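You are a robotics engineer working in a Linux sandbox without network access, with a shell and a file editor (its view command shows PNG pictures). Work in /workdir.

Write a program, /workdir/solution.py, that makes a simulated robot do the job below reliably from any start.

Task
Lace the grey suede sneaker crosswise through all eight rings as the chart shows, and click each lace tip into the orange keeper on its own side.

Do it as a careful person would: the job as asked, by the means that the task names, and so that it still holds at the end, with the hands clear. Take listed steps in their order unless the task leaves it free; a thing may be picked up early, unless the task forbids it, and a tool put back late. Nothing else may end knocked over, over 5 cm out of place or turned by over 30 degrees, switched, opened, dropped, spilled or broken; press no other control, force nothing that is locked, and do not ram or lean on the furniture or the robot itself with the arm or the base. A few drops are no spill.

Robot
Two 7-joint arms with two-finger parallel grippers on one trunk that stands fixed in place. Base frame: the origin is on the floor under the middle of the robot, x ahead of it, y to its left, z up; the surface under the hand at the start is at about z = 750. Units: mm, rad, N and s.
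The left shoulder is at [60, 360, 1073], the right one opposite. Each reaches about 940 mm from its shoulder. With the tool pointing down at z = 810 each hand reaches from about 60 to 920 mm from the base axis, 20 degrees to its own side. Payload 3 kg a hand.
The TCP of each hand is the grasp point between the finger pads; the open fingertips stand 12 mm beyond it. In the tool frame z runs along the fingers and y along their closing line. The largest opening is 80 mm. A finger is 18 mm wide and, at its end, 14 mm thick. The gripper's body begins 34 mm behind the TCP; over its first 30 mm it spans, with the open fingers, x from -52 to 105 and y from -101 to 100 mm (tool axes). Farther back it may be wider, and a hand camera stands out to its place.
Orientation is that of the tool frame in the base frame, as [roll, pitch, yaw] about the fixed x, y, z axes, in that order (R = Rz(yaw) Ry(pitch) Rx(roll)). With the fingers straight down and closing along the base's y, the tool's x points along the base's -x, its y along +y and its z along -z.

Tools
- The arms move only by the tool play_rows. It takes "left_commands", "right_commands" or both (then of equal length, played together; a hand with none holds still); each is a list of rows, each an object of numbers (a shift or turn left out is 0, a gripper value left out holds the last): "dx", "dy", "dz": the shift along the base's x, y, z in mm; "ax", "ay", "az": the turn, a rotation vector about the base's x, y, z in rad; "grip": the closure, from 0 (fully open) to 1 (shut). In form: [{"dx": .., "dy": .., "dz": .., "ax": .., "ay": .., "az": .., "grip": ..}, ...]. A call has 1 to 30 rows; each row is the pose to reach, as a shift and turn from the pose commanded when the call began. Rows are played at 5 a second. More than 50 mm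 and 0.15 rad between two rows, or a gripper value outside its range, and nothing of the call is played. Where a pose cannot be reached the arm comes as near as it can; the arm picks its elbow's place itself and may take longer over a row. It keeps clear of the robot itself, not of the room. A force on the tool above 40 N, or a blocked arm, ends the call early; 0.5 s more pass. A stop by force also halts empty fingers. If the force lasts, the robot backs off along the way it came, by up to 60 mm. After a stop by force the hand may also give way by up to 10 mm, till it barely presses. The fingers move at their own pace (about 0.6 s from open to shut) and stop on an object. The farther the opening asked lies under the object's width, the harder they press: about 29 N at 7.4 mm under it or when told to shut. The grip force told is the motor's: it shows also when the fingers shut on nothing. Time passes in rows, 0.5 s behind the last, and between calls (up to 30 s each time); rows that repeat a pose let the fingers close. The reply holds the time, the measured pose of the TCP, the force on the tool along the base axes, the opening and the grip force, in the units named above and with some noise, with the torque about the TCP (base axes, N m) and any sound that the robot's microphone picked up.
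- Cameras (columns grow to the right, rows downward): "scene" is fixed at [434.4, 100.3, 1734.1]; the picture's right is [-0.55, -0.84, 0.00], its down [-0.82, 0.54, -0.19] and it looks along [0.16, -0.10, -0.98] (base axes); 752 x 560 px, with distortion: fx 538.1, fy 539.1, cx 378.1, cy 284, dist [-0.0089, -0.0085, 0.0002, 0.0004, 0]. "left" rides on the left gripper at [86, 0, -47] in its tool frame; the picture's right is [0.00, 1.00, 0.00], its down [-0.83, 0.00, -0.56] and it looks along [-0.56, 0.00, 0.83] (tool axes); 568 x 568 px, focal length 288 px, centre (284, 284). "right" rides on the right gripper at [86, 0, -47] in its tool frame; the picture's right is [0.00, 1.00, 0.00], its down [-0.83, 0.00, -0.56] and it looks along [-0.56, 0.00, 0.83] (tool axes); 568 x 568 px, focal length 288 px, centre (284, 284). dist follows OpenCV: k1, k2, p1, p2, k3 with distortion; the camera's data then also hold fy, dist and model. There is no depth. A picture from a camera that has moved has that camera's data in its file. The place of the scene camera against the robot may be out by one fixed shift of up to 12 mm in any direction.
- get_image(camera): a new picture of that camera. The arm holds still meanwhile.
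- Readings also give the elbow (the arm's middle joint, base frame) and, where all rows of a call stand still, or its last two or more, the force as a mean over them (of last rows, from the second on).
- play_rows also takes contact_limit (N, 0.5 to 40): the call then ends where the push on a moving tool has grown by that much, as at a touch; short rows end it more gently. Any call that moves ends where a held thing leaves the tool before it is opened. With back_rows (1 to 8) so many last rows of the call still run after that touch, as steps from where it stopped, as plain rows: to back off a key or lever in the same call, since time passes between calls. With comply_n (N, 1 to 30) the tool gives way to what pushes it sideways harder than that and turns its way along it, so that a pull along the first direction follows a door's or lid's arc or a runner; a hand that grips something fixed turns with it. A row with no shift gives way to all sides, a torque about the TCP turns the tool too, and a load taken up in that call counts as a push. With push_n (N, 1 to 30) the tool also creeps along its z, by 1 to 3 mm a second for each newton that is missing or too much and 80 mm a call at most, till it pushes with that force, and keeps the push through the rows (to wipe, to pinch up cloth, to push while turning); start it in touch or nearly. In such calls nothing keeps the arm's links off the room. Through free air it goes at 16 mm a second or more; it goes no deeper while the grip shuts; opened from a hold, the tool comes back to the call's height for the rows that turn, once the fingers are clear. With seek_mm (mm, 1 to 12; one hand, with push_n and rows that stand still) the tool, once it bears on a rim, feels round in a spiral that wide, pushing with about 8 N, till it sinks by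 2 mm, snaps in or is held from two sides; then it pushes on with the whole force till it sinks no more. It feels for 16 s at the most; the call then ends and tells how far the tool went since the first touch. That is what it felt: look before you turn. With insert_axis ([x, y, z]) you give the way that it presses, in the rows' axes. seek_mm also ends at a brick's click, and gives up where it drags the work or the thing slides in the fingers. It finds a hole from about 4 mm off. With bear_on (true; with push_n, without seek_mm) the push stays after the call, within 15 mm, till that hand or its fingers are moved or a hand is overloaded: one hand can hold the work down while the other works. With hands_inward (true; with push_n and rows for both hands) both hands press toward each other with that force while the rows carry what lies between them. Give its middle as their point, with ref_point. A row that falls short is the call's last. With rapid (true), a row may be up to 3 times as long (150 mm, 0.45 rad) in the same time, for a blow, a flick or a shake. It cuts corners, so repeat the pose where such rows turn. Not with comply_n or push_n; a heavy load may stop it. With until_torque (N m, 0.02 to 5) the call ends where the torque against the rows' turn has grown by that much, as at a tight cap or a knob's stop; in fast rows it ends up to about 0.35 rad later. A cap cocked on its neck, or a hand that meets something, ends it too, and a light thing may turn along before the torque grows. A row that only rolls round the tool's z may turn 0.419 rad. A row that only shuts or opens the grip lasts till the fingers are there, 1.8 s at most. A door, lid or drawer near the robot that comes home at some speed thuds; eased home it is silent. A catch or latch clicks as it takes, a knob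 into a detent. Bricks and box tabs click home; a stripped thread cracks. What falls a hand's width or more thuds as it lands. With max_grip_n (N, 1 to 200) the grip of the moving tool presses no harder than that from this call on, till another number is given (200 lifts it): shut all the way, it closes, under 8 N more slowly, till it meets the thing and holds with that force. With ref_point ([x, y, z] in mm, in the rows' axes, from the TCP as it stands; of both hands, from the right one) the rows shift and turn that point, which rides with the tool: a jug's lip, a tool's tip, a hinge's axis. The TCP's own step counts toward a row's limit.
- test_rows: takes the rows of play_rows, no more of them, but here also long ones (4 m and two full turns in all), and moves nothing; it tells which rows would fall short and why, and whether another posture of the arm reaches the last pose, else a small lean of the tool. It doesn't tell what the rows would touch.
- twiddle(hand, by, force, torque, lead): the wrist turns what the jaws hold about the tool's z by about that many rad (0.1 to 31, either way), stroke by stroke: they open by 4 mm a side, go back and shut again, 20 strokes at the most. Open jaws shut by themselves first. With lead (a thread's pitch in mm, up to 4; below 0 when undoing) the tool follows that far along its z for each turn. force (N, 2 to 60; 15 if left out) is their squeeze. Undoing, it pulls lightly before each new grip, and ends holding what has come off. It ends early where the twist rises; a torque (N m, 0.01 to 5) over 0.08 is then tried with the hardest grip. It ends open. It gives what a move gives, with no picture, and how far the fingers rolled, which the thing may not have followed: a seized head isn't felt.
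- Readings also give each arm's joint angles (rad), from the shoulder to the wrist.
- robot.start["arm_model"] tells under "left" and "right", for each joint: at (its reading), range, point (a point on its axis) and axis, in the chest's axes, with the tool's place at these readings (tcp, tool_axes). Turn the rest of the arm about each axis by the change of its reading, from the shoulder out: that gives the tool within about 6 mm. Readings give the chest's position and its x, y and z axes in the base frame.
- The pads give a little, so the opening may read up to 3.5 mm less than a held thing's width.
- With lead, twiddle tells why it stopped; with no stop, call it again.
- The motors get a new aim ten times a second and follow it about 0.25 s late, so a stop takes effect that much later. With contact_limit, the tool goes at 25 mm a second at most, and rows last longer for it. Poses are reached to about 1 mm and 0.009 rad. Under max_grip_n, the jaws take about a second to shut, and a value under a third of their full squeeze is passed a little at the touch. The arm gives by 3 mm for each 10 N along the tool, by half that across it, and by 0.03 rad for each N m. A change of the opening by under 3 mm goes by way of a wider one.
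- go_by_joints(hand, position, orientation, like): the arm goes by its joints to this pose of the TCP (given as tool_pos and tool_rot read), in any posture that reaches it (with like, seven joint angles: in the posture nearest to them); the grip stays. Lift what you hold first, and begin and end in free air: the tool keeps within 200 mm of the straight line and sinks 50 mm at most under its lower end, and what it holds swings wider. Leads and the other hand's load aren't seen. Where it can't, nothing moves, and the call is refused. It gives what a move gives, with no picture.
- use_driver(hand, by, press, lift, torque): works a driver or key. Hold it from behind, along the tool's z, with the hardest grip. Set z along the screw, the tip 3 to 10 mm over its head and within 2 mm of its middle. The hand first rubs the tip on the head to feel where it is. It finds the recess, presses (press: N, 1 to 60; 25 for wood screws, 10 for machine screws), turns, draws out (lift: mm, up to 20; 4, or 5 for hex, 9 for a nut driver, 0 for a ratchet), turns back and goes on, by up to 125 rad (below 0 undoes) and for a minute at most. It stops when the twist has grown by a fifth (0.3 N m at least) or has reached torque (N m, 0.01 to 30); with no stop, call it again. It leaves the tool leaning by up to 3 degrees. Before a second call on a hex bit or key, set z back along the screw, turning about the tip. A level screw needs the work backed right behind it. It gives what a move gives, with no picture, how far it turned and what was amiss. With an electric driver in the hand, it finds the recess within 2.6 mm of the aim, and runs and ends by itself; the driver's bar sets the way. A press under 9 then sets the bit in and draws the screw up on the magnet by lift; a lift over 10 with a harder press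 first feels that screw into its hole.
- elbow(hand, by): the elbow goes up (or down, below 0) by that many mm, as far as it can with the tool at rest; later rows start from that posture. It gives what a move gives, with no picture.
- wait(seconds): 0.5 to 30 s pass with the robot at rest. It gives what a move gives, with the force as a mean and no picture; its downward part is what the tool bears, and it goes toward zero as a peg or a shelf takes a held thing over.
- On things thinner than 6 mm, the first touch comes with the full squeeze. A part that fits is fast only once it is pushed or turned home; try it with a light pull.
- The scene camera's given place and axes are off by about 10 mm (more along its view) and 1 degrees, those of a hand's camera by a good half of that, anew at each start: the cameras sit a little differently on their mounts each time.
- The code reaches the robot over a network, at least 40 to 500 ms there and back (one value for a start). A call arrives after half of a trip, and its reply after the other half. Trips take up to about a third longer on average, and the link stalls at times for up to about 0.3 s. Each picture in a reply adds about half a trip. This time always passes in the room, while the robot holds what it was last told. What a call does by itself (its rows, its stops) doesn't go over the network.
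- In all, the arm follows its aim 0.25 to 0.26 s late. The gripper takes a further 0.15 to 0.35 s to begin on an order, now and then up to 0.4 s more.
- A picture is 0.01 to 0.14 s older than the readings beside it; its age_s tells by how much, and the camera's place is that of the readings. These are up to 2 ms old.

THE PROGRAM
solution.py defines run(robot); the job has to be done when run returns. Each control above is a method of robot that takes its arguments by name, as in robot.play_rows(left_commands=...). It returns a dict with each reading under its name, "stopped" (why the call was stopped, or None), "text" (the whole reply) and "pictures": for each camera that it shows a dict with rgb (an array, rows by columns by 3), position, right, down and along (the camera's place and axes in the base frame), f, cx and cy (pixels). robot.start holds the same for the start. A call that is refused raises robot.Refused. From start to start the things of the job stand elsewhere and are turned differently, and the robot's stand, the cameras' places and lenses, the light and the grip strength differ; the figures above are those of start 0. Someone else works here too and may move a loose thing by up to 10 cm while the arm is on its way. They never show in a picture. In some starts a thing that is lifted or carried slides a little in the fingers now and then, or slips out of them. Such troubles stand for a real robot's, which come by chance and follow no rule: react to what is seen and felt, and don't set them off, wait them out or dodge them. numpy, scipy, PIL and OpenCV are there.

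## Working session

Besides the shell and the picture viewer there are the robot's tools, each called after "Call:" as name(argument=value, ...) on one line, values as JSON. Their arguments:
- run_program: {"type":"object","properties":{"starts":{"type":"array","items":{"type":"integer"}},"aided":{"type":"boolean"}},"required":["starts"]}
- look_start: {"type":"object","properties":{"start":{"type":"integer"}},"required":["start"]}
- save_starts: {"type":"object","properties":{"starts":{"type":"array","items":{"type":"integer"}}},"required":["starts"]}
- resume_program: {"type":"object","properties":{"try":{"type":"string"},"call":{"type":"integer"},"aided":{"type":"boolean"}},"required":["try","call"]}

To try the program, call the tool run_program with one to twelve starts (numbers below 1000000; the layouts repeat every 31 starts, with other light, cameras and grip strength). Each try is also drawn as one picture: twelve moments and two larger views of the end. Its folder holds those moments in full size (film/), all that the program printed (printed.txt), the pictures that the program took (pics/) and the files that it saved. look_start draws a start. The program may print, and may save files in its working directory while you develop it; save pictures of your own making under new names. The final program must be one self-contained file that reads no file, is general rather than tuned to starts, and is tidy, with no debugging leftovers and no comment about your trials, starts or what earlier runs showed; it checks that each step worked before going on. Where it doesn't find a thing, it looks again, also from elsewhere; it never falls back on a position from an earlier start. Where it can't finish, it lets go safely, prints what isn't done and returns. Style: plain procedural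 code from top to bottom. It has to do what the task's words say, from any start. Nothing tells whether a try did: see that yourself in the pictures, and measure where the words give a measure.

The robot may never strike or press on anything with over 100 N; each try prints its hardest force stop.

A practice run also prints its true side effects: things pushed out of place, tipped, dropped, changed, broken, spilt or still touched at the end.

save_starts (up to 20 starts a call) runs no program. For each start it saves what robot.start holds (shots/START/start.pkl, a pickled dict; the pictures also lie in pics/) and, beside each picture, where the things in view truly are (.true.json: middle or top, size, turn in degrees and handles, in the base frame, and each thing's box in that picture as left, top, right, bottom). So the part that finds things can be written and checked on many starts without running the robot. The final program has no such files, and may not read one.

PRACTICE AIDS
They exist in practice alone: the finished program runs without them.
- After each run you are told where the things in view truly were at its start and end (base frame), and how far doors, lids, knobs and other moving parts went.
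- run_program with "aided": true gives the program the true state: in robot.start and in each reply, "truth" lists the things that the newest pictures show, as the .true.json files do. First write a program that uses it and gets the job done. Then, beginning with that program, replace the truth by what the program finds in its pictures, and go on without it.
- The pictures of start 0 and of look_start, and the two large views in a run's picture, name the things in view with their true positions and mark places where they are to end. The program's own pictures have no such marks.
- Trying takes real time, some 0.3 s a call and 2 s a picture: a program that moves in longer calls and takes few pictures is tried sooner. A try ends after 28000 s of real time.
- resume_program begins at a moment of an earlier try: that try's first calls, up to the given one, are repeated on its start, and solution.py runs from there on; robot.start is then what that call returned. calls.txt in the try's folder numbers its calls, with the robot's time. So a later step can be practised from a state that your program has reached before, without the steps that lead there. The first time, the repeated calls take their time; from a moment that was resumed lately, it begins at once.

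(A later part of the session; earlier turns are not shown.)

```bash
cd /workdir && diff old/p3_031.py p3.py; diff old/p2_031.py p2.py | head -300; cat ev.py; cat /tmp/k.py
```

```text
6c6
<     """Bring a tip that lies badly onto the open table, by the tip itself or by its lace; a miss changes the way."""
---
>     """Bring a tip that lies badly onto the open table, by the tip itself or, after misses, by its lace."""
8c8
<     ways = [haul_lace] if not seen else [haul_lace, shift_tip] if (end.misses + on_shoe) % 2 else [shift_tip, haul_lace]
---
>     ways = [haul_lace] if not seen else [haul_lace, shift_tip] if (end.misses + 2 * on_shoe) % 3 == 2 else [shift_tip, haul_lace]
25,26c25,26
<     laced = is_laced(end)
<     grasp = plan_rear_grasp(job, tip, upright=laced) if end.misses < 2 else None
---
>     upright = is_due_for_keeper(job, end)
>     grasp = plan_rear_grasp(job, tip, upright) if end.misses < 2 else None
29c29
<     if end.rings == 4 and not laced:
---
>     if end.rings == 4 and not upright:
39c39
<     if laced:
---
>     if end.rings == 4 and upright:
42a43,44
>     elif upright:
>         lay_down(job, end, free_spot(job, end, row_point(end.rings, end.side), resting_distance(end), job.held))
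120c122,123
<                           heard="", travel_height=TRAVEL_HEIGHT)
---
>                           heard="", travel_height=TRAVEL_HEIGHT,
>                           gains={camera: white_balance(picture) for camera, picture in robot.start["pictures"].items()})
33c33,34
<     The stricter colours part a tip from wood, cardboard or reflected light that it touches.
---
>     The stricter colours part a tip from wood, cardboard or reflected light that it touches;
>     two patches in line may be one tip with lace across it.
40,42c41,47
<         _, labels, stats, _ = cv2.connectedComponentsWithStats(mask)
<         for i in np.flatnonzero((stats[:, 4] > 45 * scale ** 2) & (stats[:, 4] < 520 * scale ** 2)):
<             pixels = np.argwhere(labels == i)[:, ::-1]
---
>         _, labels, stats, centres = cv2.connectedComponentsWithStats(mask)
>         areas = stats[:, 4] / scale ** 2
>         halves = itertools.combinations(np.flatnonzero((areas > 15) & (areas < 130)), 2)
>         patches = [[i] for i in np.flatnonzero((areas > 45) & (areas < 520))]
>         patches += [[i, j] for i, j in halves if areas[i] + areas[j] > 45 and np.linalg.norm(centres[i] - centres[j]) < 30 * scale]
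>         for patch in patches:
>             pixels = np.argwhere(np.isin(labels, patch))[:, ::-1]
75,76c80,83
<     beyond = np.outer([4, 6, 8, 10], unit(nose - rear))
<     if min(yellowness(views, nose + beyond), yellowness(views, rear - beyond)) > 0.4 * yellowness(views, np.linspace(nose, rear, 12)):
---
>     line, beyond = np.linspace(nose, rear, 14)[1:-1], np.outer([4, 6, 8, 10], unit(nose - rear))
>     beside, yellow = 6 * level(np.cross(nose - rear, UP)), yellowness(views, line)
>     runs_on = min(yellowness(views, nose + beyond), yellowness(views, rear - beyond)) > 0.4 * yellow
>     if yellow < 0.34 or runs_on or max(yellowness(views, line + beside), yellowness(views, line - beside)) > 0.65 * yellow:
96c103
<         if all(np.linalg.norm(tip.middle - better.middle) > 14 for better in tips):
---
>         if tip.misfit < 14 and all(np.linalg.norm(tip.middle - better.middle) > 14 for better in tips):
178a186,193
> def straightened(tip, side):
>     """Where the tip of a laced end comes to rest, once the springy lace has pushed it as far from the last ring as it goes."""
>     ring = row_point(4, side) * [1, 1, 0]
>     along, across, _ = (tip.nose - ring) * [1, side, 1]
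>     outward = about(UP, -side * np.clip(np.degrees(np.arctan2(along, across)), -66, 10)) @ (side * LEFT)
>     return make_tip(ring + (END_LENGTH - 4 * ROW_LENGTH + 12) * outward + TIP_RADIUS * UP, outward)
> 
> 
182,183c197,200
<     for _ in range(12):
<         tip = own_tip(job, end, tips_near(job, end.tip.middle, end.tip.axis, about(UP, turns[0]) @ end.tip.axis))
---
>     for _ in range(14):
>         guess = straightened(end.tip, end.side) if is_laced(end) and len(turns) % 2 else end.tip
>         ahead = about(UP, turns[0] + 180 * is_due_for_keeper(job, end)) @ guess.axis
>         tip = own_tip(job, end, tips_near(job, guess.middle, guess.axis, ahead))
188,192c205
<             tip, turns, searched = search_tip(job, end), [0, 50, -50], True
<             if not tip:
<                 break
<         if not turns:
<             break
---
>             tip, searched = search_tip(job, end), True
195c208
<             end.tip = tip
---
>             end.tip, turns = tip, [turns[0] if turns else 0, 0, 50, -50]
197a211,212
>         if not turns:
>             break
234c249
<         touch, corner = tip.rear, [PAD_HALF, 0, FINGER_END]
---
>         touch, corner = tip.rear + 2.5 * tip.axis, [PAD_HALF, 0, FINGER_END]
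354c369,370
<     Slack lace pushes a tip on, so there has to be more table and more reach ahead of it.
---
>     Slack lace pushes a tip on, so there has to be more table and more reach ahead of it;
>     an end that is laid far out springs straight in time.
357,358c373,374
<     place = np.array([-75.0, side * (70 + 0.6 * distance), 200 + 0.25 * distance])
<     axes = easy_axes(job, place, side * LEFT, 45)
---
>     place = np.array([-75.0, side * (170 if upright else 70 + 0.6 * distance), 200 + 0.25 * distance])
>     axes = easy_axes(job, place, (-side if upright else side) * LEFT, 45)
361c377
<     along, across = np.arange(-420, 201, 2), side * np.arange(0, 461, 2)
---
>     along, across = np.arange(-420, 241, 2), side * np.arange(0, 461, 2)
366c382,385
<         return max(needed - room[int((point[0] + 420) / 2), int(abs(point[1]) / 2)], 0) ** 2 / 10
---
>         return max(needed - room[int((point[0] + 420) / 2), int(abs(point[1]) / 2)], 0)
> 
>     def overreach(tip):
>         return max(wrist_distance(job, *rear_grasp_pose(tip, upright)) - WRIST_REACH + 5, 0)
374,377c393,399
<         cost = lack(bare, tip.rear, 34) + lack(bare, tip.nose, 24) + lack(table, pushed_on.nose, 32)
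<         cost += max(wrist_distance(job, *rear_grasp_pose(pushed_on, upright)) - WRIST_REACH + 5, 0) / 6
<         cost += max(90 - np.linalg.norm(tip.middle - job.ends[-end.home].tip.middle), 0) ** 2 / 800
<         choices.append((cost + (abs(away - distance) / 30) ** 1.5 + abs(bearing) / 25 + (bend / 20) ** 2, tip))
---
>         cost = (lack(bare, tip.rear, 42) ** 2 / 2 + lack(bare, tip.nose, 24) ** 2 + lack(table, pushed_on.nose, 32) ** 2) / 10
>         cost += overreach(pushed_on) / 6 + max(90 - np.linalg.norm(tip.middle - job.ends[-end.home].tip.middle), 0) ** 2 / 800
>         if distance > 200:
>             at_rest = straightened(tip, side)
>             cost += lack(table, at_rest.nose, 65) ** 2 / 150 + overreach(at_rest) / 10
>         if not lack(table, tip.nose, 12):
>             choices.append((cost + (abs(away - distance) / 30) ** 1.5 + abs(bearing) / 25 + (bend / 20) ** 2, tip))
411c433
<     spot = free_spot(job, end, row_point(end.rings, end.side), resting_distance(end), in_hand(end.tip, position, axes), is_laced(end))
---
>     spot = free_spot(job, end, row_point(end.rings, end.side), resting_distance(end), in_hand(end.tip, position, axes), is_due_for_keeper(job, end))
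418,419c440
< def lace_on_table(job, side):
<     """Map one side of the table at 1 mm: its points, where it is bare, and where lace lies on it."""
---
> def views_beside_shoe(job, side):
422,423c443
<     points = grid(range(-380, 161), side * np.arange(361), (2,)).reshape(-1, 361, 3)
<     bare = np.zeros(points.shape[:2], bool)
---
>     views = []
426,429c446,447
<         view = look(job)
<         bare |= sample(view, table_mask(view), points) > 0.5
<     wide = ndimage.distance_transform_edt(ndimage.distance_transform_edt(~bare) < 12) < 17
<     return points, bare, ~bare & ~wide
---
>         views.append(look(job))
>     return views
437,439c455,466
< def plan_lace_pinch(job, end, side):
<     """A grasp on this end's lace where it lies on the table, or None: best on one strand, far along toward its tip."""
<     points, bare, lace = lace_on_table(job, side)
---
> def distance_to_line(points, start, stop):
>     """Distance, as seen from above, of points from the line between two others."""
>     offsets, line = (points - start)[..., :2], (stop - start)[:2]
>     return np.linalg.norm(offsets - np.clip(offsets @ line / (line @ line), 0, 1)[..., None] * line, axis=-1)
> 
> 
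> def lace_pinches(job, end, views, side, height):
>     """Place, direction and opening of the pinches on this end's lace at one height: best on one strand, far along toward its tip."""
>     points = grid(range(-380, 161), side * np.arange(361), (height,)).reshape(-1, 361, 3)
>     bare = np.max([sample(view, table_mask(view), points) for view in views], axis=0) > 0.5
>     lace = ~bare & (ndimage.distance_transform_edt(ndimage.distance_transform_edt(~bare) < 12) >= 17)
>     other = job.ends[-end.home]
441c468
<         row_point(end.rings, end.side), end.tip.rear, job.ends[-end.home].tip.middle))
---
>         row_point(end.rings, end.side), end.tip.rear, other.tip.middle))
443a471,473
>     lace &= ~others | (side == end.side)
>     if is_laced(other) and not other.clicked:
>         lace &= distance_to_line(points, row_point(4, other.side), straightened(other.tip, other.side).nose) > 28
447c477
<     for yaw, opening in itertools.product(range(0, 180, 15), (16, 26, 44, 66)):
---
>     for yaw, opening in itertools.product(range(0, 180, 15), (16, 26, 44, 66) if height < 5 else (26,)):
451,452c481,482
<         fits = (np.minimum(front, back) > 8) & (area_map(~bare, under_fingers) < 6) & ~(others & (side != end.side))
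<         choices += [(merit[i, j] - opening - front[i, j] - back[i, j], points[i, j], yaw, opening)
---
>         fits = (np.minimum(front, back) > 8) & (area_map(~bare, under_fingers) < 6)
>         choices += [(merit[i, j] - opening - front[i, j] - back[i, j] - height, points[i, j], yaw, opening)
453a484,490
>     return choices
> 
> 
> def plan_lace_pinch(job, end, side):
>     """A grasp on this end's lace, on the table or in the air on one side of the shoe, or None."""
>     views = views_beside_shoe(job, side)
>     choices = [choice for height in range(2, 75, 9) for choice in lace_pinches(job, end, views, side, height)]
456c493
<         position = np.r_[point[:2], FINGER_END - 1]
---
>         position = np.r_[point[:2], max(point[2] + 2, FINGER_END - 1)]
461c498
<     return grasps[end.misses // 2 % len(grasps)] if grasps else None
---
>     return grasps[end.misses // 3 % len(grasps)] if grasps else None
472c509
<     """Lift this end's lace until the tip hangs, let the tip down first and trail the rest away from it.
---
>     """Lift this end's lace until the tip hangs and let the tip down first; a long end's slack is trailed away from it.
480c517
<     ring, behind = row_point(end.rings, end.side), free_length(end)
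---
>     ring, behind, laced = row_point(end.rings, end.side), free_length(end), is_laced(end)
483,484c520,522
<         place = np.r_[point[:2], height]
<         place = brought_in_reach(job, ring + (place - ring) * min(1, behind / np.linalg.norm(place - ring)), axes)
---
>         height = min(height, ring[2] + 0.95 * behind)
>         outward = min(np.linalg.norm((point - ring)[:2]), np.sqrt(max(behind ** 2 - (height - ring[2]) ** 2, 0)))
>         place = brought_in_reach(job, np.r_[(ring + outward * level(point - ring))[:2], height], axes)
487c525
<     spot = free_spot(job, end, ring, 140, make_tip(np.array([33.0, 0, 10]), HEEL))
---
>     spot = free_spot(job, end, ring, resting_distance(end) if laced else 140, make_tip(np.array([33.0, 0, 10]), HEEL), laced)
489,491c527,529
<     end.tip, end.entered, end.drawn = spot, False, end.rings == 0
<     top = over(heap_place(spot.nose), min(ring[2] + behind - 20, 520))
<     travel(job, over(position, 140), top, step=5, contact_limit=3.2, may_stop=True)
---
>     end.tip, end.entered, end.drawn = spot, False, laced or end.rings == 0
>     foot = np.array([-70.0, end.side * 110, 0])
>     travel(job, over(position, 140), over(foot, min(ring[2] + behind - 20, 520)), step=5, contact_limit=3.2, may_stop=True)
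493a532,534
>     swung = hand_axes(level(spot.nose - ring)) @ hand_axes(level(position - ring)).T @ axes
>     if laced and in_reach(job, over(spot.nose, 200)[0], swung):
>         axes = swung
498c539
<     trail = min(hanging, 135)
---
>     trail = 0 if laced else min(hanging, 135)
502c543,544
<     end.tip = make_tip(np.r_[landing[:2], TIP_RADIUS], level(landing - away))
---
>     if not laced:
>         end.tip = make_tip(np.r_[landing[:2], TIP_RADIUS], level(landing - away))
516a559,562
> def is_due_for_keeper(job, end):
>     return end.rings == 4 and is_laced(job.ends[-end.home])
> 
> 
535c581,582
<     spot = free_spot(job, end, ring, 105, in_hand(tip, position, axes))
---
>     upright = end.rings == 3 and is_laced(job.ends[-end.home])
>     spot = free_spot(job, end, ring, 160 if upright else 105, in_hand(tip, position, axes), upright)
691,692c738,739
<     for offset in [np.zeros(3)] + [2.8 * about(UP, angle) @ ahead for angle in (180, 60, 300, 120, 240, 0)]:
<         end.clicked = press_home(job, hole + offset - 0.8 * ahead, axes)
---
>     for along, across in ((0, 0), (2.2, 0), (-2.2, 0), (1, 2.3), (1, -2.3), (-1.3, 2.3), (-1.3, -2.3), (4.4, 0), (-4.4, 0)):
>         end.clicked = press_home(job, hole + along * ahead + across * np.cross(UP, ahead), axes)
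import sys,re
# events only
for run in sys.argv[1:]:
    print('==',run); n=0; out=[]; last=None
    for l in open(f'runs/{run}/log.txt'):
        l=re.sub(r'\s+',' ',l.strip()).replace('[ ','[').replace(' ]',']')
        m=re.match(r'(\d+) (\S+) (\S*)',l)
        if m:
            n=int(m[1]); tag=m[3].split('<')[0]
            if 'stopped in' in l and 'left the tool' not in l:
                p=[round(float(x)) for x in re.search(r'p \[(.*?)\]',l)[1].split()]; hard='at 40 N (' in l
                if hard or not(tag in('lower_fingers','lay_down') and p[2]<(16 if tag=='lower_fingers' else 19) or tag=='draw_slack'): out.append(f"{n}:{tag[:6]}!{'40N' if hard else ''}({','.join(map(str,p))})")
            h=re.search(r"heard: ([^']*)",l)
            if h: out.append(f'{n}:{h[1]}')
            if m[2]=='PIC' and m[3].startswith(('lace_on_table','views_beside')) and (not out or out[-1]!='HAUL'): out.append('HAUL')
            if tag=='free_spot' and 'shift_tip' in m[3] and m[2]=='PIC' or m[2]=='PIC' and m[3].startswith('free_spot<shift'): out.append('SHIFT')
        elif l.startswith('TIP'):
            m=re.match(r'TIP (\S+) rings (\d) nose \[(.*?)\]',l); p=[round(float(x)) for x in m[3].split()]
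            ring=p[2]>60 and 34<abs(p[1])<52
            t=f"{'A' if m[1]=='1' else 'B'}{m[2]}"+('r' if ring else f"({p[0]},{p[1]}{','+str(p[2]) if abs(p[2]-2)>3 else ''})")
            out.append(t if ring and '-n' not in sys.argv else f'{n}:{t}')
        elif l.startswith('NOTIP'): out.append(f'{n}:NOTIP')
        elif l.startswith('DRAWN'):
            d=int(l.split()[-1])-(0,536,465,394,323)[int(l.split()[1])]
            if abs(d)>6 and abs(d+146)>4: out.append('len%+d'%d)
        elif l.startswith('shoe') and float(l.split()[-1])>2.5: out.append('shoe'+l.split()[-1])
        elif l.startswith(('Trying','While','The ','Not done','Giving')) or l.startswith('unseen') and '[]' not in l or 'Error' in l: out.append(f"**{n}:{l.replace('Trying again: ','')[:50]}**")
    print(' '.join(out))
import sys,re; sys.path.insert(0,'/workdir')
from off import *
for run in sorted(glob.glob('runs/%s_*'%sys.argv[1])):
    L=open(run+'/log.txt').read().split('\n'); st=states(run)
    for i,l in enumerate(L):
        if ' PIC survey_shoe<click_in' in l and not any(' PIC survey_shoe<click_in' in k for k in L[i+1:i+4]):
            n=int(l.split()[0]); job=job_at(run,n-1); v=view_at(run,n)
            f=pic_file(run,n); p=json.load(open(f[:-3]+'json'))
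            C=job.axes.T@np.column_stack([p['right'],p['down'],p['along']]); M=np.array([[0,1,0],[-.83,0,-.56],[-.56,0,.83]]).T
            R=C@np.linalg.inv(M); u,_,vt=np.linalg.svd(R); R=u@vt
            prev=[k for k in L[:i] if re.match(r'\d+ t',k)][-1]; pos=np.array(re.search(r'p \[(.*?)\]',prev)[1].split(),float)
            az=float(re.search(r'az (\S+)',prev)[1]); R=hand_axes(about(UP,az)@HEEL)
            tr=ast.literal_eval(l[l.index('['):]); 
            c,t=min(tr,key=lambda c:np.linalg.norm(np.array(c[0])-pos)) if tr else ([0,0,0],0)
            miss=0
            for k in L[i:]:
                if 'snap' in k: break
                miss+= 'press_home' in k and 'stopped in' in k
            w=re.search(r' w (\S+)',prev)[1]
            print(run[5:],n,'held',job.held.nose,'err',R.T@(np.array(c)-pos)-job.held.middle,'tilt',t,'w',w,'miss',miss)
```

```bash
cd /workdir && python3 ev.py $(ls runs | grep ^032_) 2>&1 | cut -c1-220 | head -120; python3 /tmp/k.py 032 | cut -c1-200; python3 /tmp/k.py 031 | cut -c1-200
```

```text
== 032_start62
26:A0(-158,135) A0r 81:A1(-101,-212) 102:push_n!(-82,16,101) A1r 133:A2(-77,159) A2r 191:A3(-6,-162) A3r 244:A4(-39,164) 270:B0(-157,-135) shoe3.5 B0r 316:B1(-36,181) B1r 370:B2(-77,-158,6) **387:the tip has slid in the 
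== 032_start67
26:A0(-157,135) A0r 71:A1(-103,-213) 92:push_n!(-83,8,103) 93:push_n!(-84,10,103) 94:push_n!(-83,10,102) A1r 139:A2(-79,160) A2r 190:A3(-6,-165) A3r 244:A4(-53,164) 269:B0(-157,-135) B0r 318:B1(-115,158) B1r 370:B2(-80,-
== 032_start68
26:A0(-158,135) A0r 77:A1(-103,-212) 99:push_n!(-82,12,103) 100:push_n!(-81,14,103) A1r 135:A2(-78,164) A2r 189:A3(-9,-162) A3r 245:A4(-25,170) 271:B0(-157,-135) shoe3.8 B0r 317:B1(-102,161) B1r 374:B2(-75,-155) B2r 429:
== 032_start69
27:A0(-158,135) A0r 73:A1(-102,-211) A1r 129:A2(-79,162) A2r 168:draw_o!(-48,-49,107) 170:draw_o!(-41,-65,111) 172:draw_o!(-48,-59,111) 174:draw_o!(-43,-69,107) 188:A3(-19,-172) shoe8.6 A3r 247:A4(-12,155) 272:B0(-163,-1
== 032_start71
26:A0(-158,135) A0r 64:draw_o!(-98,-52,88) 78:A1(-101,-210) A1r 126:draw_o!(-74,47,98) 140:A2(-76,163) A2r 196:A3(-4,-161) A3r 257:A4(-38,167) 284:B0(-157,-135) B0r 335:B1(-96,153) 358:push_n!(-83,-13,103) B1r 395:B2(-74
== 032_start75
27:A0(-157,135) SHIFT 51:A0(-224,199) A0r 99:A1(-93,-213) A1r 154:A2(-80,165) A2r 198:draw_o!(-42,-75,110) 212:A3(-20,-164) A3r 266:A4(-24,159) 294:B0(-157,-135) B0r 350:B1(-70,174) 358:pinch!40N(-64,142,12) B1r 426:B2(-
== 032_start81
26:A0(-158,135) A0r 79:A1(-102,-212) A1r 133:A2(-82,164) A2r 188:A3(-12,-164) A3r 244:A4(-45,171) 269:B0(-157,-135) B0r 317:B1(-158,140) B1r 374:B2(-80,-153) B2r 427:B3(-52,172) B3r 485:B4(-67,-222) 515:press_!(1,-19,146
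== 032_start86
26:A0(-157,135) A0r 73:A1(-102,-212) 95:push_n!(-83,11,103) 96:push_n!(-82,12,102) A1r 126:A2(-78,162) A2r 181:A3(-20,-155) A3r 237:A4(-25,160) 262:B0(-157,-135) shoe4.2 B0r 309:B1(-101,162,6) SHIFT 330:B1(-141,215) B1r 
== 032_start87
27:A0(-157,135) SHIFT 54:A0(-228,131) A0r 107:A1(-105,-212) A1r 160:A2(-80,168) A2r 195:lower_!(-49,-38,111) **195:something is in the way of the fingers.** A2r **213:the fingers did not close on what they came for.** 22
== 032_start88
26:A0(-157,135) A0r 78:A1(-102,-209) A1r 131:A2(-80,164) A2r 186:A3(-23,-156) A3r 242:A4(-27,159) 269:B0(-157,-135) B0r 323:B1(-100,161) B1r 379:B2(-76,-163) B2r 433:B3(-110,160) 456:push_n!(-31,-14,117) B3r 472:lower_!(
== 032_start89
26:A0(-158,135) A0r 79:A1(-229,-99) A1r 134:A2(-78,166) A2r 188:A3(-17,-163) 214:push_n!(-35,7,121) A3r 234:draw_o!(-21,55,116) 252:A4(-20,158) 280:B0(-157,-135) B0r 338:B1(-114,156) B1r 397:B2(-78,-159) B2r 460:B3(-95,1
== 032_start91
26:A0(-157,135) A0r 73:A1(-102,-213) A1r 118:draw_o!(-72,52,99) 120:draw_o!(-70,59,102) 122:draw_o!(-73,61,103) 136:A2(-75,148) shoe4.0 160:push_n!(-57,-5,114) A2r 192:A3(-9,-160) A3r 241:draw_o!(-22,50,115) 243:draw_o!(
032_start62 532 held [-24.1   0.   16.5] err [ 3.1  0.5 -0.8] tilt 78 w 4.0 miss 0
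032_start62 561 held [-24.2   0.   16.8] err [ 1.4 -0.  -1. ] tilt 79 w 4.0 miss 0
032_start67 497 held [-24.8  -0.   14.9] err [6.8 0.1 1.6] tilt 78 w 4.1 miss 4
032_start67 638 held [-24.5   0.   16.2] err [0.9 0.3 0.3] tilt 79 w 4.2 miss 0
032_start67 662 held [-24.4   0.   16.6] err [-1.2  0.2  0.3] tilt 78 w 4.3 miss 0
032_start68 509 held [-24.2  -0.   16.2] err [ 6.8  0.2 -0.5] tilt 79 w 4.3 miss 0
032_start68 629 held [-23.3  -0.   17.2] err [-0.9 -0.   0.1] tilt 76 w 4.3 miss 0
032_start68 658 held [-24.3  -0.   16.8] err [-1.3  0.  -0.3] tilt 78 w 4.4 miss 0
032_start69 718 held [-24.6   0.   16.9] err [ 0.8  0.5 -0. ] tilt 78 w 4.0 miss 0
032_start69 761 held [-24.2   0.   16.9] err [ 0.1 -0.8 -0. ] tilt 79 w 4.2 miss 0
032_start71 538 held [-24.9  -0.   17. ] err [ 0.1 -0.6 -1.4] tilt 81 w 4.2 miss 1
032_start71 572 held [-22.1   0.   16.2] err [-5.   0.4  1. ] tilt 78 w 4.1 miss 0
032_start75 550 held [-24.7   0.   17.6] err [-1.4 -0.   0.2] tilt 78 w 4.5 miss 0
032_start75 575 held [-24.8   0.   17.3] err [ 5.7 -0.5 -2.3] tilt 76 w 4.6 miss 0
032_start81 500 held [-24.5   0.   15. ] err [7.2 0.3 0.9] tilt 78 w 4.3 miss 16
032_start81 736 held [-24.    0.   18.4] err [-1.5 -0.1  1.4] tilt 78 w 4.0 miss 1
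032_start86 530 held [-24.8   0.   16.6] err [ 1.9  0.2 -0.8] tilt 80 w 4.1 miss 0
032_start86 558 held [-24.5   0.   17. ] err [ 1.1  0.1 -0.5] tilt 78 w 4.0 miss 0
032_start87 654 held [-24.4   0.   16.6] err [ 1.7  0.5 -4.6] tilt 83 w 4.0 miss 15
032_start87 804 held [-24.9   0.   16.9] err [-9.7 -0.6  1.9] tilt 78 w 3.8 miss 0
032_start88 505 held [-24.5  -0.   17. ] err [-1.2 -0.2  0.7] tilt 78 w 4.2 miss 0
032_start88 554 held [-24.4   0.   16.8] err [ 2.9 -0.5 -0.5] tilt 78 w 4.0 miss 0
032_start89 539 held [-24.2   0.   16.9] err [-0.4 -0.6 -0.4] tilt 78 w 4.2 miss 0
032_start89 597 held [-23.9   0.   16.7] err [ 1.8 -0.4 -0.4] tilt 77 w 4.1 miss 0
032_start91 579 held [-24.    0.   16.9] err [ 1.2 -0.2 -0.2] tilt 78 w 4.3 miss 3
032_start91 621 held [-24.4  -0.   16.8] err [ 4.7  0.2 -1.5] tilt 77 w 3.9 miss 0
031_start33 550 held [-26.4   0.   17. ] err [1.1 0.4 0.6] tilt 78 w 3.9 miss 0
031_start33 578 held [-26.9   0.   17. ] err [-2.9  0.4 -1.4] tilt 77 w 3.7 miss 0
031_start35 518 held [-26.    0.   17.5] err [ 1.7  0.  -0.7] tilt 78 w 4.1 miss 3
031_start35 555 held [-27.1   0.   17.6] err [ 1.   0.3 -0. ] tilt 78 w 4.0 miss 2
031_start36 551 held [-27.4  -0.   17.3] err [-4.2  0.2  0.2] tilt 78 w 4.4 miss 0
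031_start37 594 held [-27.2   0.   16.6] err [ 2.   0.2 -0. ] tilt 78 w 4.0 miss 2
031_start37 680 held [-27.    0.   17.1] err [-1.7  0.2  1.2] tilt 78 w 4.2 miss 0
031_start39 608 held [-24.8   0.   17.2] err [-0.2  0.1 -0.5] tilt 78 w 4.1 miss 0
031_start39 673 held [-26.4   0.   17.3] err [-6.8 -0.2  2. ] tilt 77 w 4.0 miss 0
031_start41 518 held [-27.    0.   17.5] err [-0.4 -0.1  0.4] tilt 78 w 3.9 miss 0
031_start41 599 held [-26.5   0.   17.3] err [0.9 0.6 0.2] tilt 77 w 4.3 miss 0
031_start42 528 held [-26.5   0.   18. ] err [-0.2 -0.5 -1.5] tilt 79 w 4.1 miss 0
031_start42 580 held [-26.7   0.   18.5] err [ 0.1  0.1 -1.3] tilt 78 w 3.9 miss 6
031_start46 519 held [-26.9   0.   17.7] err [ 1.6  0.4 -1.8] tilt 78 w 4.0 miss 6
031_start46 597 held [-26.2   0.   17.7] err [-0.6 -0.  -1.5] tilt 78 w 4.1 miss 0
031_start49 673 held [-26.8  -0.   17.5] err [ 0.7  0.2 -1. ] tilt 79 w 4.2 miss 0
031_start49 697 held [-27.5   0.   17.5] err [ 0.   0.2 -0.5] tilt 78 w 4.0 miss 3
031_start51 527 held [-27.1   0.   18.2] err [-2.3  0.1 -0.1] tilt 78 w 4.2 miss 0
031_start51 600 held [-26.9   0.   18.1] err [ 0.6  0.2 -0.6] tilt 78 w 4.1 miss 3
031_start54 519 held [-26.6   0.   17.7] err [-0.5  0.3  0.5] tilt 77 w 3.8 miss 2
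031_start54 557 held [-26.3   0.   17.5] err [ 2.8 -0.2 -0.7] tilt 78 w 4.3 miss 0
```

```bash
cd /workdir && cat brief.py | head -30; python3 brief.py 032_start75 574 592 f | cut -c1-200; grep -c pop runs/0[23]*/log.txt | grep -v ':0'
```

```text
import sys,re
run=sys.argv[1]; lo=int(sys.argv[2]) if len(sys.argv)>2 else 0; hi=int(sys.argv[3]) if len(sys.argv)>3 else 9999; full=len(sys.argv)>4
n=0; truth=''
for l in open(f'runs/{run}/log.txt'):
    l=re.sub(r'\s+',' ',l.strip()).replace('[ ','[').replace(' ]',']')
    m=re.match(r'(\d+) (\S+) (.*)',l)
    if m: n=int(m[1])
    if not lo<=n<=hi or l.startswith(('settled','File','~','^','Traceback','draw ')): continue
    if m and m[2]=='PIC':
        truth=l[l.find('['):].replace('.0','').replace(', ',' ')
        if full: print(n,'PIC',truth)
        continue
    if m:
        f=re.search(r'F \[(.*?)\]',l); F=max(abs(float(x)) for x in f[1].split())
        if not(full and 'settle<' not in l or F>2.2 or 'stopped' in l or 'heard' in l): continue
        l=re.sub(r'<lace_step|<find_tip|<grip_tip|<draw_slack| q7? \S+','',l); l=re.sub(r'stopped in row (\d+) \(\w+ hand\): (.{22}).*',r'STOP\1 \2',l)
        print(l[:150])
    elif not full and l.startswith(('HELD',)): pass
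    else: print(n,re.sub(r' mid \[.*?\]','',l)[:110], truth if l.startswith('TIP') and '-t' in sys.argv else '')
574 t1101 survey_shoe<click_in p [-59.1 46.6 235.2] az -38 F [-0.7 0.5 0.1] w 4.6 g 25.2
575 PIC [([-60 48 224] 76) ([-0 -13 133] 0)]
575 shoe [0. 0. 0.] 0.6 
576 t1105 click_in p [-8.8 19.9 178.] az -40 F [-0.5 -0.4 -0.2] w 4.6 g 24.5
577 t1106 press_home<click_in p [-9.3 20.9 157.7] az -38 F [-0.1 -0.3 -0.4] w 4.6 g 24.8
579 t1110 press_home<click_in p [-9.6 19.1 145.9] az -38 F [0.8 0. 0.2] w 4.6 g 24.8
580 t1112 press_home<click_in p [-8.8 19.8 142.7] az -37 F [-1.7 -3.1 0.9] w 4.6 g 25.1
581 t1113 press_home<click_in p [-9. 20. 141.] az -37 F [-1.6 -3.8 -0.2] w 4.6 g 25.5
582 t1114 press_home<click_in p [-9.2 19.9 139.5] az -39 F [0.3 -3.9 0.2] w 4.6 g 24.6
583 t1115 press_home<click_in p [-9.1 20.2 138.2] az -38 F [0.4 -3.4 2.] w 4.6 g 25.0
584 t1117 press_home<click_in p [-8.7 20.2 137.2] az -39 F [0.5 -5.4 5.3] w 4.6 g 24.1 ['heard: snap']
585 t1119 set_opening<release<click_in p [-8.9 19.8 137.8] az -38 F [0.2 0.2 0.6] w 11.3 g 0.1 ['heard: pop']
586 t1124 click_in p [-67.5 66.6 244.6] az -38 F [-0.6 -0.3 0.] w 11.3 g 0.1
587 t1129 view_keeper<check_keeper p [-16. -51.4 228.2] az -108 F [-0.4 0.5 0.] w 79.9 g 0.1
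588 PIC [([0 12 134] 0) ([-0 -13 133] 0)]
589 t1130 set_opening<withdraw p [-16.1 -51.2 228.1] az -108 F [0.4 -1.1 -0.1] w 14.3 g 0.0
590 t1134 park<withdraw p [85.5 -409.4 403.9] az -118 F [0.2 0.7 0.4] w 14.3 g 0.0
runs/032_start75/log.txt:1
```

```bash
cd /workdir && for r in 032_start62 032_start86 032_start91 032_start68; do echo == $r; grep -n "snap" -B3 -A2 runs/$r/log.txt | cut -c1-210; done
```

```text
== 032_start62
629-535 t1025 press_home<click_in p [ -1.5 -23.9 145.2] az 89 F [-3.6 -2.   1.2] w 4.0 g 41.4 q 1.7,1.2,-1.1,-1.0  
630-536 t1027 press_home<click_in p [ -1.3 -23.9 141.1] az 87 F [-4.5 -1.4  0.5] w 4.0 g 40.7 q 1.7,1.2,-1.1,-1.0  
631-537 t1028 press_home<click_in p [ -1.1 -24.1 139.9] az 87 F [-7.   0.7  2.3] w 4.0 g 41.1 q 1.7,1.3,-1.1,-1.0  
632:538 t1029 press_home<click_in p [ -0.3 -24.3 138.4] az 89 F [-8.4 -3.4  3.2] w 4.0 g 41.1 q 1.7,1.3,-1.1,-1.0  ['heard: snap']
633-539 t1031 set_opening<release<click_in p [ -0.7 -24.4 138.7] az 89 F [0.5 0.3 0.3] w 10.8 g 0.1 q 1.7,1.3,-1.1,-1.0  
634-540 t1036 click_in p [ -0.1 -98.6 247.6] az 88 F [-0.7  0.5  0.3] w 10.8 g 0.0 q 1.9,1.0,-1.2,-1.1  
--
665-567 t1084 settle<settle<press_home p [ -7.8  21.4 156.9] az -44 F [ 0.5  0.4 -0.8] w 4.0 g 40.8 q 0.1,0.9,0.3,0.9  
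666-   settled [0.4 0.8 0.7] [ 0.2 -0.  -0.3]
667-568 t1087 press_home<click_in p [ -8.4  20.4 145.5] az -42 F [-0.6  0.2  0.4] w 4.0 g 41.1 q 0.1,1.0,0.3,0.9  
668:569 t1088 press_home<click_in p [ -8.2  20.5 141.8] az -44 F [-2.5 -3.2  1.8] w 4.0 g 41.2 q 0.1,1.0,0.3,0.9  ['heard: snap']
669-570 t1090 set_opening<release<click_in p [ -8.4  21.8 141. ] az -44 F [-0.1  0.9  0.7] w 10.7 g 0.0 q 0.1,1.0,0.3,0.9  
670-571 t1094 click_in p [-62.   71.5 251.6] az -44 F [0.5 0.6 1.4] w 10.7 g 0.1 q 0.0,0.8,0.3,1.0  
== 032_start86
626-   settled [ 0.4 -0.4  0. ] [-0.3 -0.1 -0.1]
627-533 t1030 press_home<click_in p [ -5.7 -21.2 146.2] az 61 F [-0.3  0.5  0.1] w 4.1 g 34.9 q 1.0,0.8,-0.0,-0.7  
628-534 t1031 press_home<click_in p [ -5.8 -21.6 142.8] az 62 F [-4.9  2.3  0.8] w 4.1 g 35.0 q 1.0,0.8,-0.0,-0.7  
629:535 t1032 press_home<click_in p [ -6.  -22.1 141.5] az 60 F [-5.6  3.8  0.9] w 4.1 g 35.2 q 1.0,0.8,-0.0,-0.7  ['heard: snap']
630-536 t1034 set_opening<release<click_in p [ -6.2 -22.1 141.4] az 60 F [-0.4 -0.  -0.9] w 11.0 g 0.0 q 1.0,0.8,-0.0,-0.7  
631-537 t1039 click_in p [-39.2 -88.3 250.5] az 62 F [ 0.4 -0.3  0.4] w 11.0 g 0.0 q 1.0,0.5,0.0,-0.8  
--
659-   settled [-0.1 -0.6  0.2] [ 0.1  0.1 -0.1]
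660-561 t1083 press_home<click_in p [ -6.4  22.7 145.5] az -58 F [-1.6 -1.6 -0.1] w 4.1 g 21.2 q 0.1,0.8,0.3,0.7  
661-562 t1085 press_home<click_in p [ -6.6  22.8 143.1] az -60 F [-2.1 -1.5  1.3] w 4.1 g 21.0 q 0.1,0.8,0.3,0.7  
662:563 t1086 press_home<click_in p [ -6.7  22.7 142.3] az -61 F [ 0.2 -1.2  0.5] w 4.0 g 20.7 q 0.1,0.8,0.3,0.7 stopped in row 4 (left hand): the force on the tool changed by as much as was asked; the commande
663-564 t1087 set_opening<release<click_in p [ -6.6  22.7 142.3] az -61 F [ 0.1 -0.6  0.3] w 11.3 g 0.0 q 0.1,0.8,0.3,0.7  
664-565 t1092 click_in p [-43.9  86.2 251.7] az -61 F [-0.2 -0.2  0.2] w 11.3 g 0.0 q 0.0,0.5,0.3,0.8  
== 032_start91
690-   settled [ 0.5 -0.3  0. ] [0.3 0.  0.1]
691-597 t1267 press_home<click_in p [ -6.9 -21.4 144.1] az 62 F [ 3.6 -3.1  0.8] w 4.3 g 31.6 q 0.9,0.9,-0.1,-0.8  
692-598 t1269 press_home<click_in p [ -7.  -21.4 142.6] az 61 F [ 5.9 -4.4  1.5] w 4.3 g 32.2 q 0.9,0.9,-0.1,-0.8  
693:599 t1270 press_home<click_in p [ -6.4 -21.9 141.3] az 60 F [ 3.1 -4.8  4.9] w 4.3 g 31.8 q 0.9,0.9,-0.1,-0.8  ['heard: snap']
694-600 t1272 set_opening<release<click_in p [ -6.4 -22.1 141.3] az 60 F [ 0.3  0.2 -0.2] w 11.3 g 0.1 q 0.9,0.9,-0.1,-0.8  
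695-601 t1277 click_in p [-43.7 -83.6 248.9] az 60 F [-0.   0.1  0.2] w 11.3 g 0.1 q 1.0,0.7,-0.1,-0.9  
--
725-626 t1331 press_home<click_in p [ -5.7  23.3 140.6] az -60 F [-0.5  1.5  0.7] w 3.9 g 32.3 q 0.1,0.9,0.4,0.8  
726-627 t1332 press_home<click_in p [ -5.7  23.2 140.4] az -62 F [-2.3  2.8  0.4] w 3.9 g 31.8 q 0.1,0.9,0.4,0.8  
727-628 t1334 press_home<click_in p [ -5.6  23.3 139.6] az -63 F [-6.1  2.5  0.5] w 3.9 g 31.9 q 0.1,0.9,0.4,0.8  
728:629 t1335 press_home<click_in p [ -5.9  23.6 137.7] az -63 F [-0.6  1.3 -2.3] w 3.9 g 32.0 q 0.0,0.9,0.4,0.8 stopped in row 3 (left hand): the force on the tool changed by as much as was asked; the commande
729-630 t1337 set_opening<release<click_in p [ -5.   23.4 138.6] az -63 F [0.3 0.3 1. ] w 11.1 g 0.0 q 0.0,0.9,0.4,0.8  
730-631 t1342 click_in p [-40.6  89.6 246.3] az -63 F [ 0.1 -0.3 -0.2] w 11.1 g 0.0 q -0.1,0.7,0.4,0.9  
== 032_start68
734-632 t1326 settle<settle<press_home p [ -5.5 -23.1 155.6] az 60 F [ 0.1  0.2 -0.7] w 4.3 g 22.6 q 0.9,0.7,-0.2,-0.7  
735-   settled [0.5 0.3 0.3] [ 0.1 -0.2  0.2]
736-633 t1329 press_home<click_in p [ -6.3 -22.8 144.4] az 58 F [-0.7 -0.5  0.3] w 4.3 g 22.3 q 0.9,0.8,-0.2,-0.7  
737:634 t1331 press_home<click_in p [ -6.5 -22.5 142.8] az 60 F [-2.4  2.2  6.1] w 4.3 g 23.3 q 0.9,0.8,-0.2,-0.7  ['heard: snap']
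738-635 t1333 set_opening<release<click_in p [ -6.6 -22.4 142.8] az 60 F [ 0.2  1.1 -0.3] w 11.2 g 0.0 q 0.9,0.8,-0.2,-0.7  
739-636 t1338 click_in p [-43.4 -88.  251.1] az 60 F [ 0.9 -0.2  0. ] w 11.2 g 0.1 q 1.0,0.5,-0.1,-0.8  
--
770-663 t1389 settle<settle<press_home p [ -5.8  22.7 156.3] az -61 F [-0.2  0.4 -0.1] w 4.4 g 22.7 q 0.1,0.7,0.2,0.7  
771-   settled [-0.1 -0.2  0.1] [ 0.3 -0.   0.1]
772-664 t1392 press_home<click_in p [ -6.7  23.5 146.1] az -59 F [ 2.4 -0.7  1.1] w 4.4 g 23.4 q 0.1,0.8,0.2,0.7  
773:665 t1394 press_home<click_in p [ -6.2  23.6 143.5] az -60 F [-2.4  0.8  8.2] w 4.4 g 23.4 q 0.1,0.8,0.2,0.7  ['heard: snap']
774-666 t1396 set_opening<release<click_in p [ -6.2  23.6 143.5] az -60 F [-0.6 -0.3  0.2] w 11.1 g 0.0 q 0.1,0.8,0.2,0.7  
775-667 t1400 click_in p [-43.   88.2 249.6] az -60 F [ 0.2 -0.7  0.2] w 11.1 g 0.0 q -0.0,0.5,0.1,0.8  
```

```bash
cd /workdir && python3 brief.py 032_start67 478 498 f | cut -c1-170; echo; python3 brief.py 032_start68 488 510 f | cut -c1-170; echo;  python3 brief.py 032_start81 482 501 f | cut -c1-170; echo; python3 brief.py 032_start88 485 506 f | cut -c1-170
```

```text
478 PIC [([-133 283 3] 90) ([-62 -201 7] 88)]
479 t981 tips_near p [-96. -222.1 100.2] az 78 F [0.2 -0.8 0.2] w 29.5 g 0.0
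480 PIC [([-133 283 3] 90) ([-62 -201 7] 88)]
481 t983 tips_near p [-38.9 -234.7 100.1] az 78 F [0.1 0.2 0.3] w 29.5 g 0.0
482 PIC [([-133 283 3] 90) ([-62 -201 7] 88)]
482 TIP -1 rings 4 nose [-66.8 -221.1 4.6] axis [-20. -98. -3.] len 35.7 
483 t985 pinch p [-59.8 -191. 27.2] az 78 F [-0.4 0.2 -0.6] w 21.6 g 0.1
484 t987 lower_fingers<pinch p [-61.4 -194.4 15.7] az 78 F [-0.9 -0.1 0.6] w 21.6 g 0.1
485 t989 set_opening<pinch p [-61.4 -194.4 15.8] az 78 F [0.7 -0.1 0.] w 10.5 g 0.1
486 t990 lower_fingers<pinch p [-61.1 -194.4 13.8] az 78 F [-0.2 0.5 -0.2] w 10.5 g 0.1
487 t991 lower_fingers<pinch p [-61. -194.4 13.8] az 78 F [-0.7 1.3 2.9] w 10.4 g 0.2
488 t992 lower_fingers<pinch p [-61. -194.2 13.8] az 78 F [0.3 -0.7 1.] w 10.4 g 0.1
489 t994 pinch p [-61.2 -194.2 13.9] az 78 F [-0.6 -0. 0.5] w 4.3 g 7.8
490 t995 pinch p [-61.2 -194.2 13.9] az 78 F [0.4 -0.1 0.5] w 4.1 g 31.1
490 HELD [-24.8 -0. 14.9] [-97. -0. 24.] 
491 t1002 draw_slack p [-61.8 -189.2 158.9] az 78 F [0.1 -0.2 0.] w 4.1 g 31.4
492 t1009 draw_slack p [-63.3 -151.6 301.8] az 77 F [-0.5 0.6 -0.4] w 4.1 g 31.2
493 t1013 draw_slack p [-63.8 -128.6 392.] az 76 F [-0.6 0.5 0.5] w 4.1 g 30.8
494 t1018 draw_slack p [-64.6 -128.8 426.4] az 77 F [-0. 0.3 -2.1] w 4.1 g 31.3 STOP20 the force on the tool 
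494 DRAWN 4 len 328 
495 t1021 click_in p [-44.5 -120.6 251.4] az 69 F [-1.1 -0. -0.5] w 4.1 g 31.3
496 t1023 survey_shoe<click_in p [-36.9 -61.5 234.2] az 70 F [0. 0. 0.2] w 4.1 g 31.3
497 PIC [([-133 283 3] 90) ([-37 -62 222] 78)]
497 shoe [0. 0. 0.] 0.2 
498 t1027 click_in p [-3. -20.4 177.1] az 69 F [-0.2 -0.2 0.2] w 4.1 g 30.6

488 PIC [([-50 238 3] 90) ([-61 -199 5] 88)]
489 t1048 tips_near p [-93.9 -219.1 99.7] az 77 F [0.3 -0.1 -0.1] w 30.3 g 0.0
490 PIC [([-50 238 3] 90) ([-61 -199 5] 88)]
491 t1050 tips_near p [-36. -231.2 100.1] az 77 F [0.3 0.1 0.1] w 30.3 g 0.0
492 PIC [([-50 238 3] 90) ([-61 -199 5] 88)]
492 TIP -1 rings 4 nose [-64. -218.3 3.1] axis [-21. -98. -3.] len 35.0 
493 t1052 pinch p [-56.1 -191. 26.8] az 78 F [-1. -0.8 0.4] w 22.2 g 0.2
495 t1056 lower_fingers<pinch p [-58.5 -191.7 16.1] az 78 F [0.3 -1.1 0.] w 22.2 g 0.0
496 t1057 lower_fingers<pinch p [-58.6 -190.8 16.2] az 78 F [0.2 -0.6 0.2] w 22.2 g 0.0
497 t1059 lower_fingers<pinch p [-58.3 -191.5 15.] az 78 F [0.4 0.1 -0.6] w 22.2 g 0.1
498 t1060 set_opening<pinch p [-58.3 -191.5 15.1] az 78 F [-0.4 0.8 -0.1] w 11.4 g 0.0
499 t1062 lower_fingers<pinch p [-58.2 -191.8 14.] az 78 F [0.2 -0.9 2.6] w 11.0 g 0.5
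500 t1063 lower_fingers<pinch p [-58.2 -191.8 14.] az 78 F [0.9 -1.1 1.6] w 11.0 g 0.2
501 t1065 pinch p [-58.1 -191.9 14.] az 78 F [-1.5 0.9 4.] w 4.6 g 7.5
502 t1067 pinch p [-58. -191.9 14.] az 78 F [-0.4 -0.7 4.4] w 4.3 g 22.7
502 HELD [-24.2 -0. 16.2] [-97. -0. 23.] 
503 t1074 draw_slack p [-58. -187.4 158.7] az 78 F [1.2 0.7 -0.7] w 4.3 g 22.4
504 t1080 draw_slack p [-60.4 -151.6 303.2] az 78 F [0.3 -1. -0.3] w 4.3 g 22.9
505 t1085 draw_slack p [-59.5 -129.3 394.6] az 78 F [0.5 0.1 1.] w 4.3 g 22.9
506 t1090 draw_slack p [-59.3 -128.2 427.8] az 78 F [0.2 0.5 -2.6] w 4.3 g 23.4 STOP20 the force on the tool 
506 DRAWN 4 len 327 
507 t1093 click_in p [-45.9 -120.9 250.7] az 62 F [-0.3 -0.3 -0.2] w 4.3 g 22.8
508 t1095 survey_shoe<click_in p [-43.2 -59. 235.5] az 62 F [-0.4 0.9 -1.4] w 4.3 g 22.3
509 PIC [([-50 238 3] 90) ([-43 -59 224] 79)]
509 shoe [1.5 0.1 0.] 1.5 
510 t1100 click_in p [-4.4 -21.8 177.5] az 61 F [-0.4 0.6 0.4] w 4.3 g 22.9

482 t937 tips_near p [-41. -235.1 100.3] az 78 F [-1.1 -0.1 -0.3] w 29.6 g 0.0
483 PIC [([-217 236 3] 90) ([-63 -201 8] 86)]
484 t939 tips_near p [-99.7 -221.1 99.] az 78 F [0.7 -0.4 -0.4] w 29.6 g 0.1
485 PIC [([-217 236 3] 90) ([-63 -201 8] 86)]
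485 TIP -1 rings 4 nose [-66.8 -221.5 4.6] axis [-21. -98. -3.] len 34.7 
486 t941 pinch p [-59.2 -190.4 27.4] az 78 F [0.7 -0.8 0.] w 21.5 g 0.1
488 t944 lower_fingers<pinch p [-61.5 -195.9 15.1] az 78 F [0.3 0.1 0.2] w 21.5 g 0.0
489 t945 set_opening<pinch p [-61.5 -195.9 15.3] az 78 F [-0.2 0.1 1.3] w 10.5 g 0.1
490 t946 lower_fingers<pinch p [-61.4 -194.9 14.2] az 78 F [0.6 0.1 1.6] w 10.5 g 0.1 STOP3 the force on the tool 
491 t948 lower_fingers<pinch p [-61.3 -194.9 14.2] az 78 F [0.3 0.4 0.] w 10.5 g 0.0
492 t950 pinch p [-61.4 -194.9 14.1] az 78 F [0.2 0.7 0.1] w 4.7 g 8.2
493 t951 pinch p [-61.4 -194.9 14.2] az 78 F [-0.1 -0.6 0.1] w 4.3 g 19.6
493 HELD [-24.5 0. 15.] [-97. -0. 24.] 
494 t958 draw_slack p [-62.2 -189.6 159.1] az 78 F [-0.5 0.3 1.2] w 4.3 g 19.7
495 t964 draw_slack p [-61.3 -152.5 302.8] az 78 F [-0.4 -0.6 1.] w 4.3 g 19.6
496 t969 draw_slack p [-63.8 -129.5 392.6] az 78 F [-0.1 0.5 -0.1] w 4.3 g 19.7
497 t972 draw_slack p [-64. -128.1 414.8] az 78 F [-0.5 0.3 -0.6] w 4.3 g 19.7 STOP14 the force on the tool 
497 DRAWN 4 len 317 
498 t975 click_in p [-43.8 -120.7 249.4] az 98 F [0.4 -0.6 -0.2] w 4.3 g 19.7
499 t977 survey_shoe<click_in p [-13.3 -64.2 235.6] az 98 F [0.1 -0.6 -0.7] w 4.3 g 19.8
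500 PIC [([-244 247 3] 90) ([-13 -64 224] 78)]
500 shoe [1.6 -0.1 0.] 1.6 
501 t981 click_in p [-0.2 -21.8 177.3] az 99 F [-0.1 0.3 1.1] w 4.3 g 20.1

485 t920 tips_near p [-37.3 -223.7 99.7] az 78 F [0.3 -1. 0.] w 30.6 g 0.1
486 PIC [([-118 328 3] 90) ([-57 -194 3] 90)]
487 t921 tips_near p [-37.7 -226.6 100.] az 70 F [-0.8 -0. -0.3] w 30.6 g 0.1
488 PIC [([-118 327 3] 90) ([-56 -195 3] 90)]
489 t923 tips_near p [-93. -207.7 99.6] az 70 F [1. 0.4 0.5] w 30.6 g 0.0
490 PIC [([-119 328 3] 90) ([-55 -196 3] 90)]
490 TIP -1 rings 4 nose [-63.1 -211.6 2.5] axis [-35. -94. -2.] len 35.1 
491 t925 pinch p [-54.2 -181.8 28.] az 69 F [-0.2 -1. -0.1] w 22.7 g 0.1
493 t928 lower_fingers<pinch p [-53.8 -186. 15.4] az 69 F [0.5 0.2 0.7] w 22.7 g 0.2
494 t929 set_opening<pinch p [-53.8 -186. 15.4] az 69 F [0.3 -0.6 0.1] w 10.6 g 0.1
495 t930 lower_fingers<pinch p [-52.6 -186.3 13.9] az 69 F [-1.1 -1.1 2.8] w 10.4 g 0.0
496 t932 lower_fingers<pinch p [-53.1 -186.1 13.9] az 70 F [-0.2 -0.6 0.7] w 10.5 g 0.7
497 t933 pinch p [-53. -186. 13.9] az 70 F [-0.4 -0. 0.] w 4.6 g 8.3
498 t935 pinch p [-53. -186. 13.9] az 70 F [0.6 0.3 0.4] w 4.2 g 33.1
498 HELD [-24.5 -0. 17.] [-97. -0. 24.] 
499 t941 draw_slack p [-53.4 -181.4 158.5] az 70 F [-0.3 -0.6 0.6] w 4.2 g 33.4
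500 t948 draw_slack p [-55.6 -148.3 304.4] az 69 F [0.2 0.1 0.3] w 4.2 g 33.3
501 t952 draw_slack p [-56.3 -128.4 395.8] az 69 F [-0.2 -0.2 0.2] w 4.2 g 32.9
502 t957 draw_slack p [-56.8 -127.4 425.3] az 69 F [0.3 0.3 -1.7] w 4.2 g 32.8 STOP18 the force on the tool 
502 DRAWN 4 len 324 
503 t959 click_in p [-44.8 -121.7 249.5] az 66 F [0.5 0.9 -0.4] w 4.2 g 33.2
504 t961 survey_shoe<click_in p [-42.5 -60.6 234.5] az 66 F [-0.3 -0.2 0.2] w 4.2 g 33.3
505 PIC [([-120 318 3] 90) ([-46 -68 221] 78)]
505 shoe [3.3 1. 0.] 3.4 
506 t965 click_in p [-2.9 -22.3 179.2] az 66 F [-0.5 0.5 0.8] w 4.2 g 33.6
```

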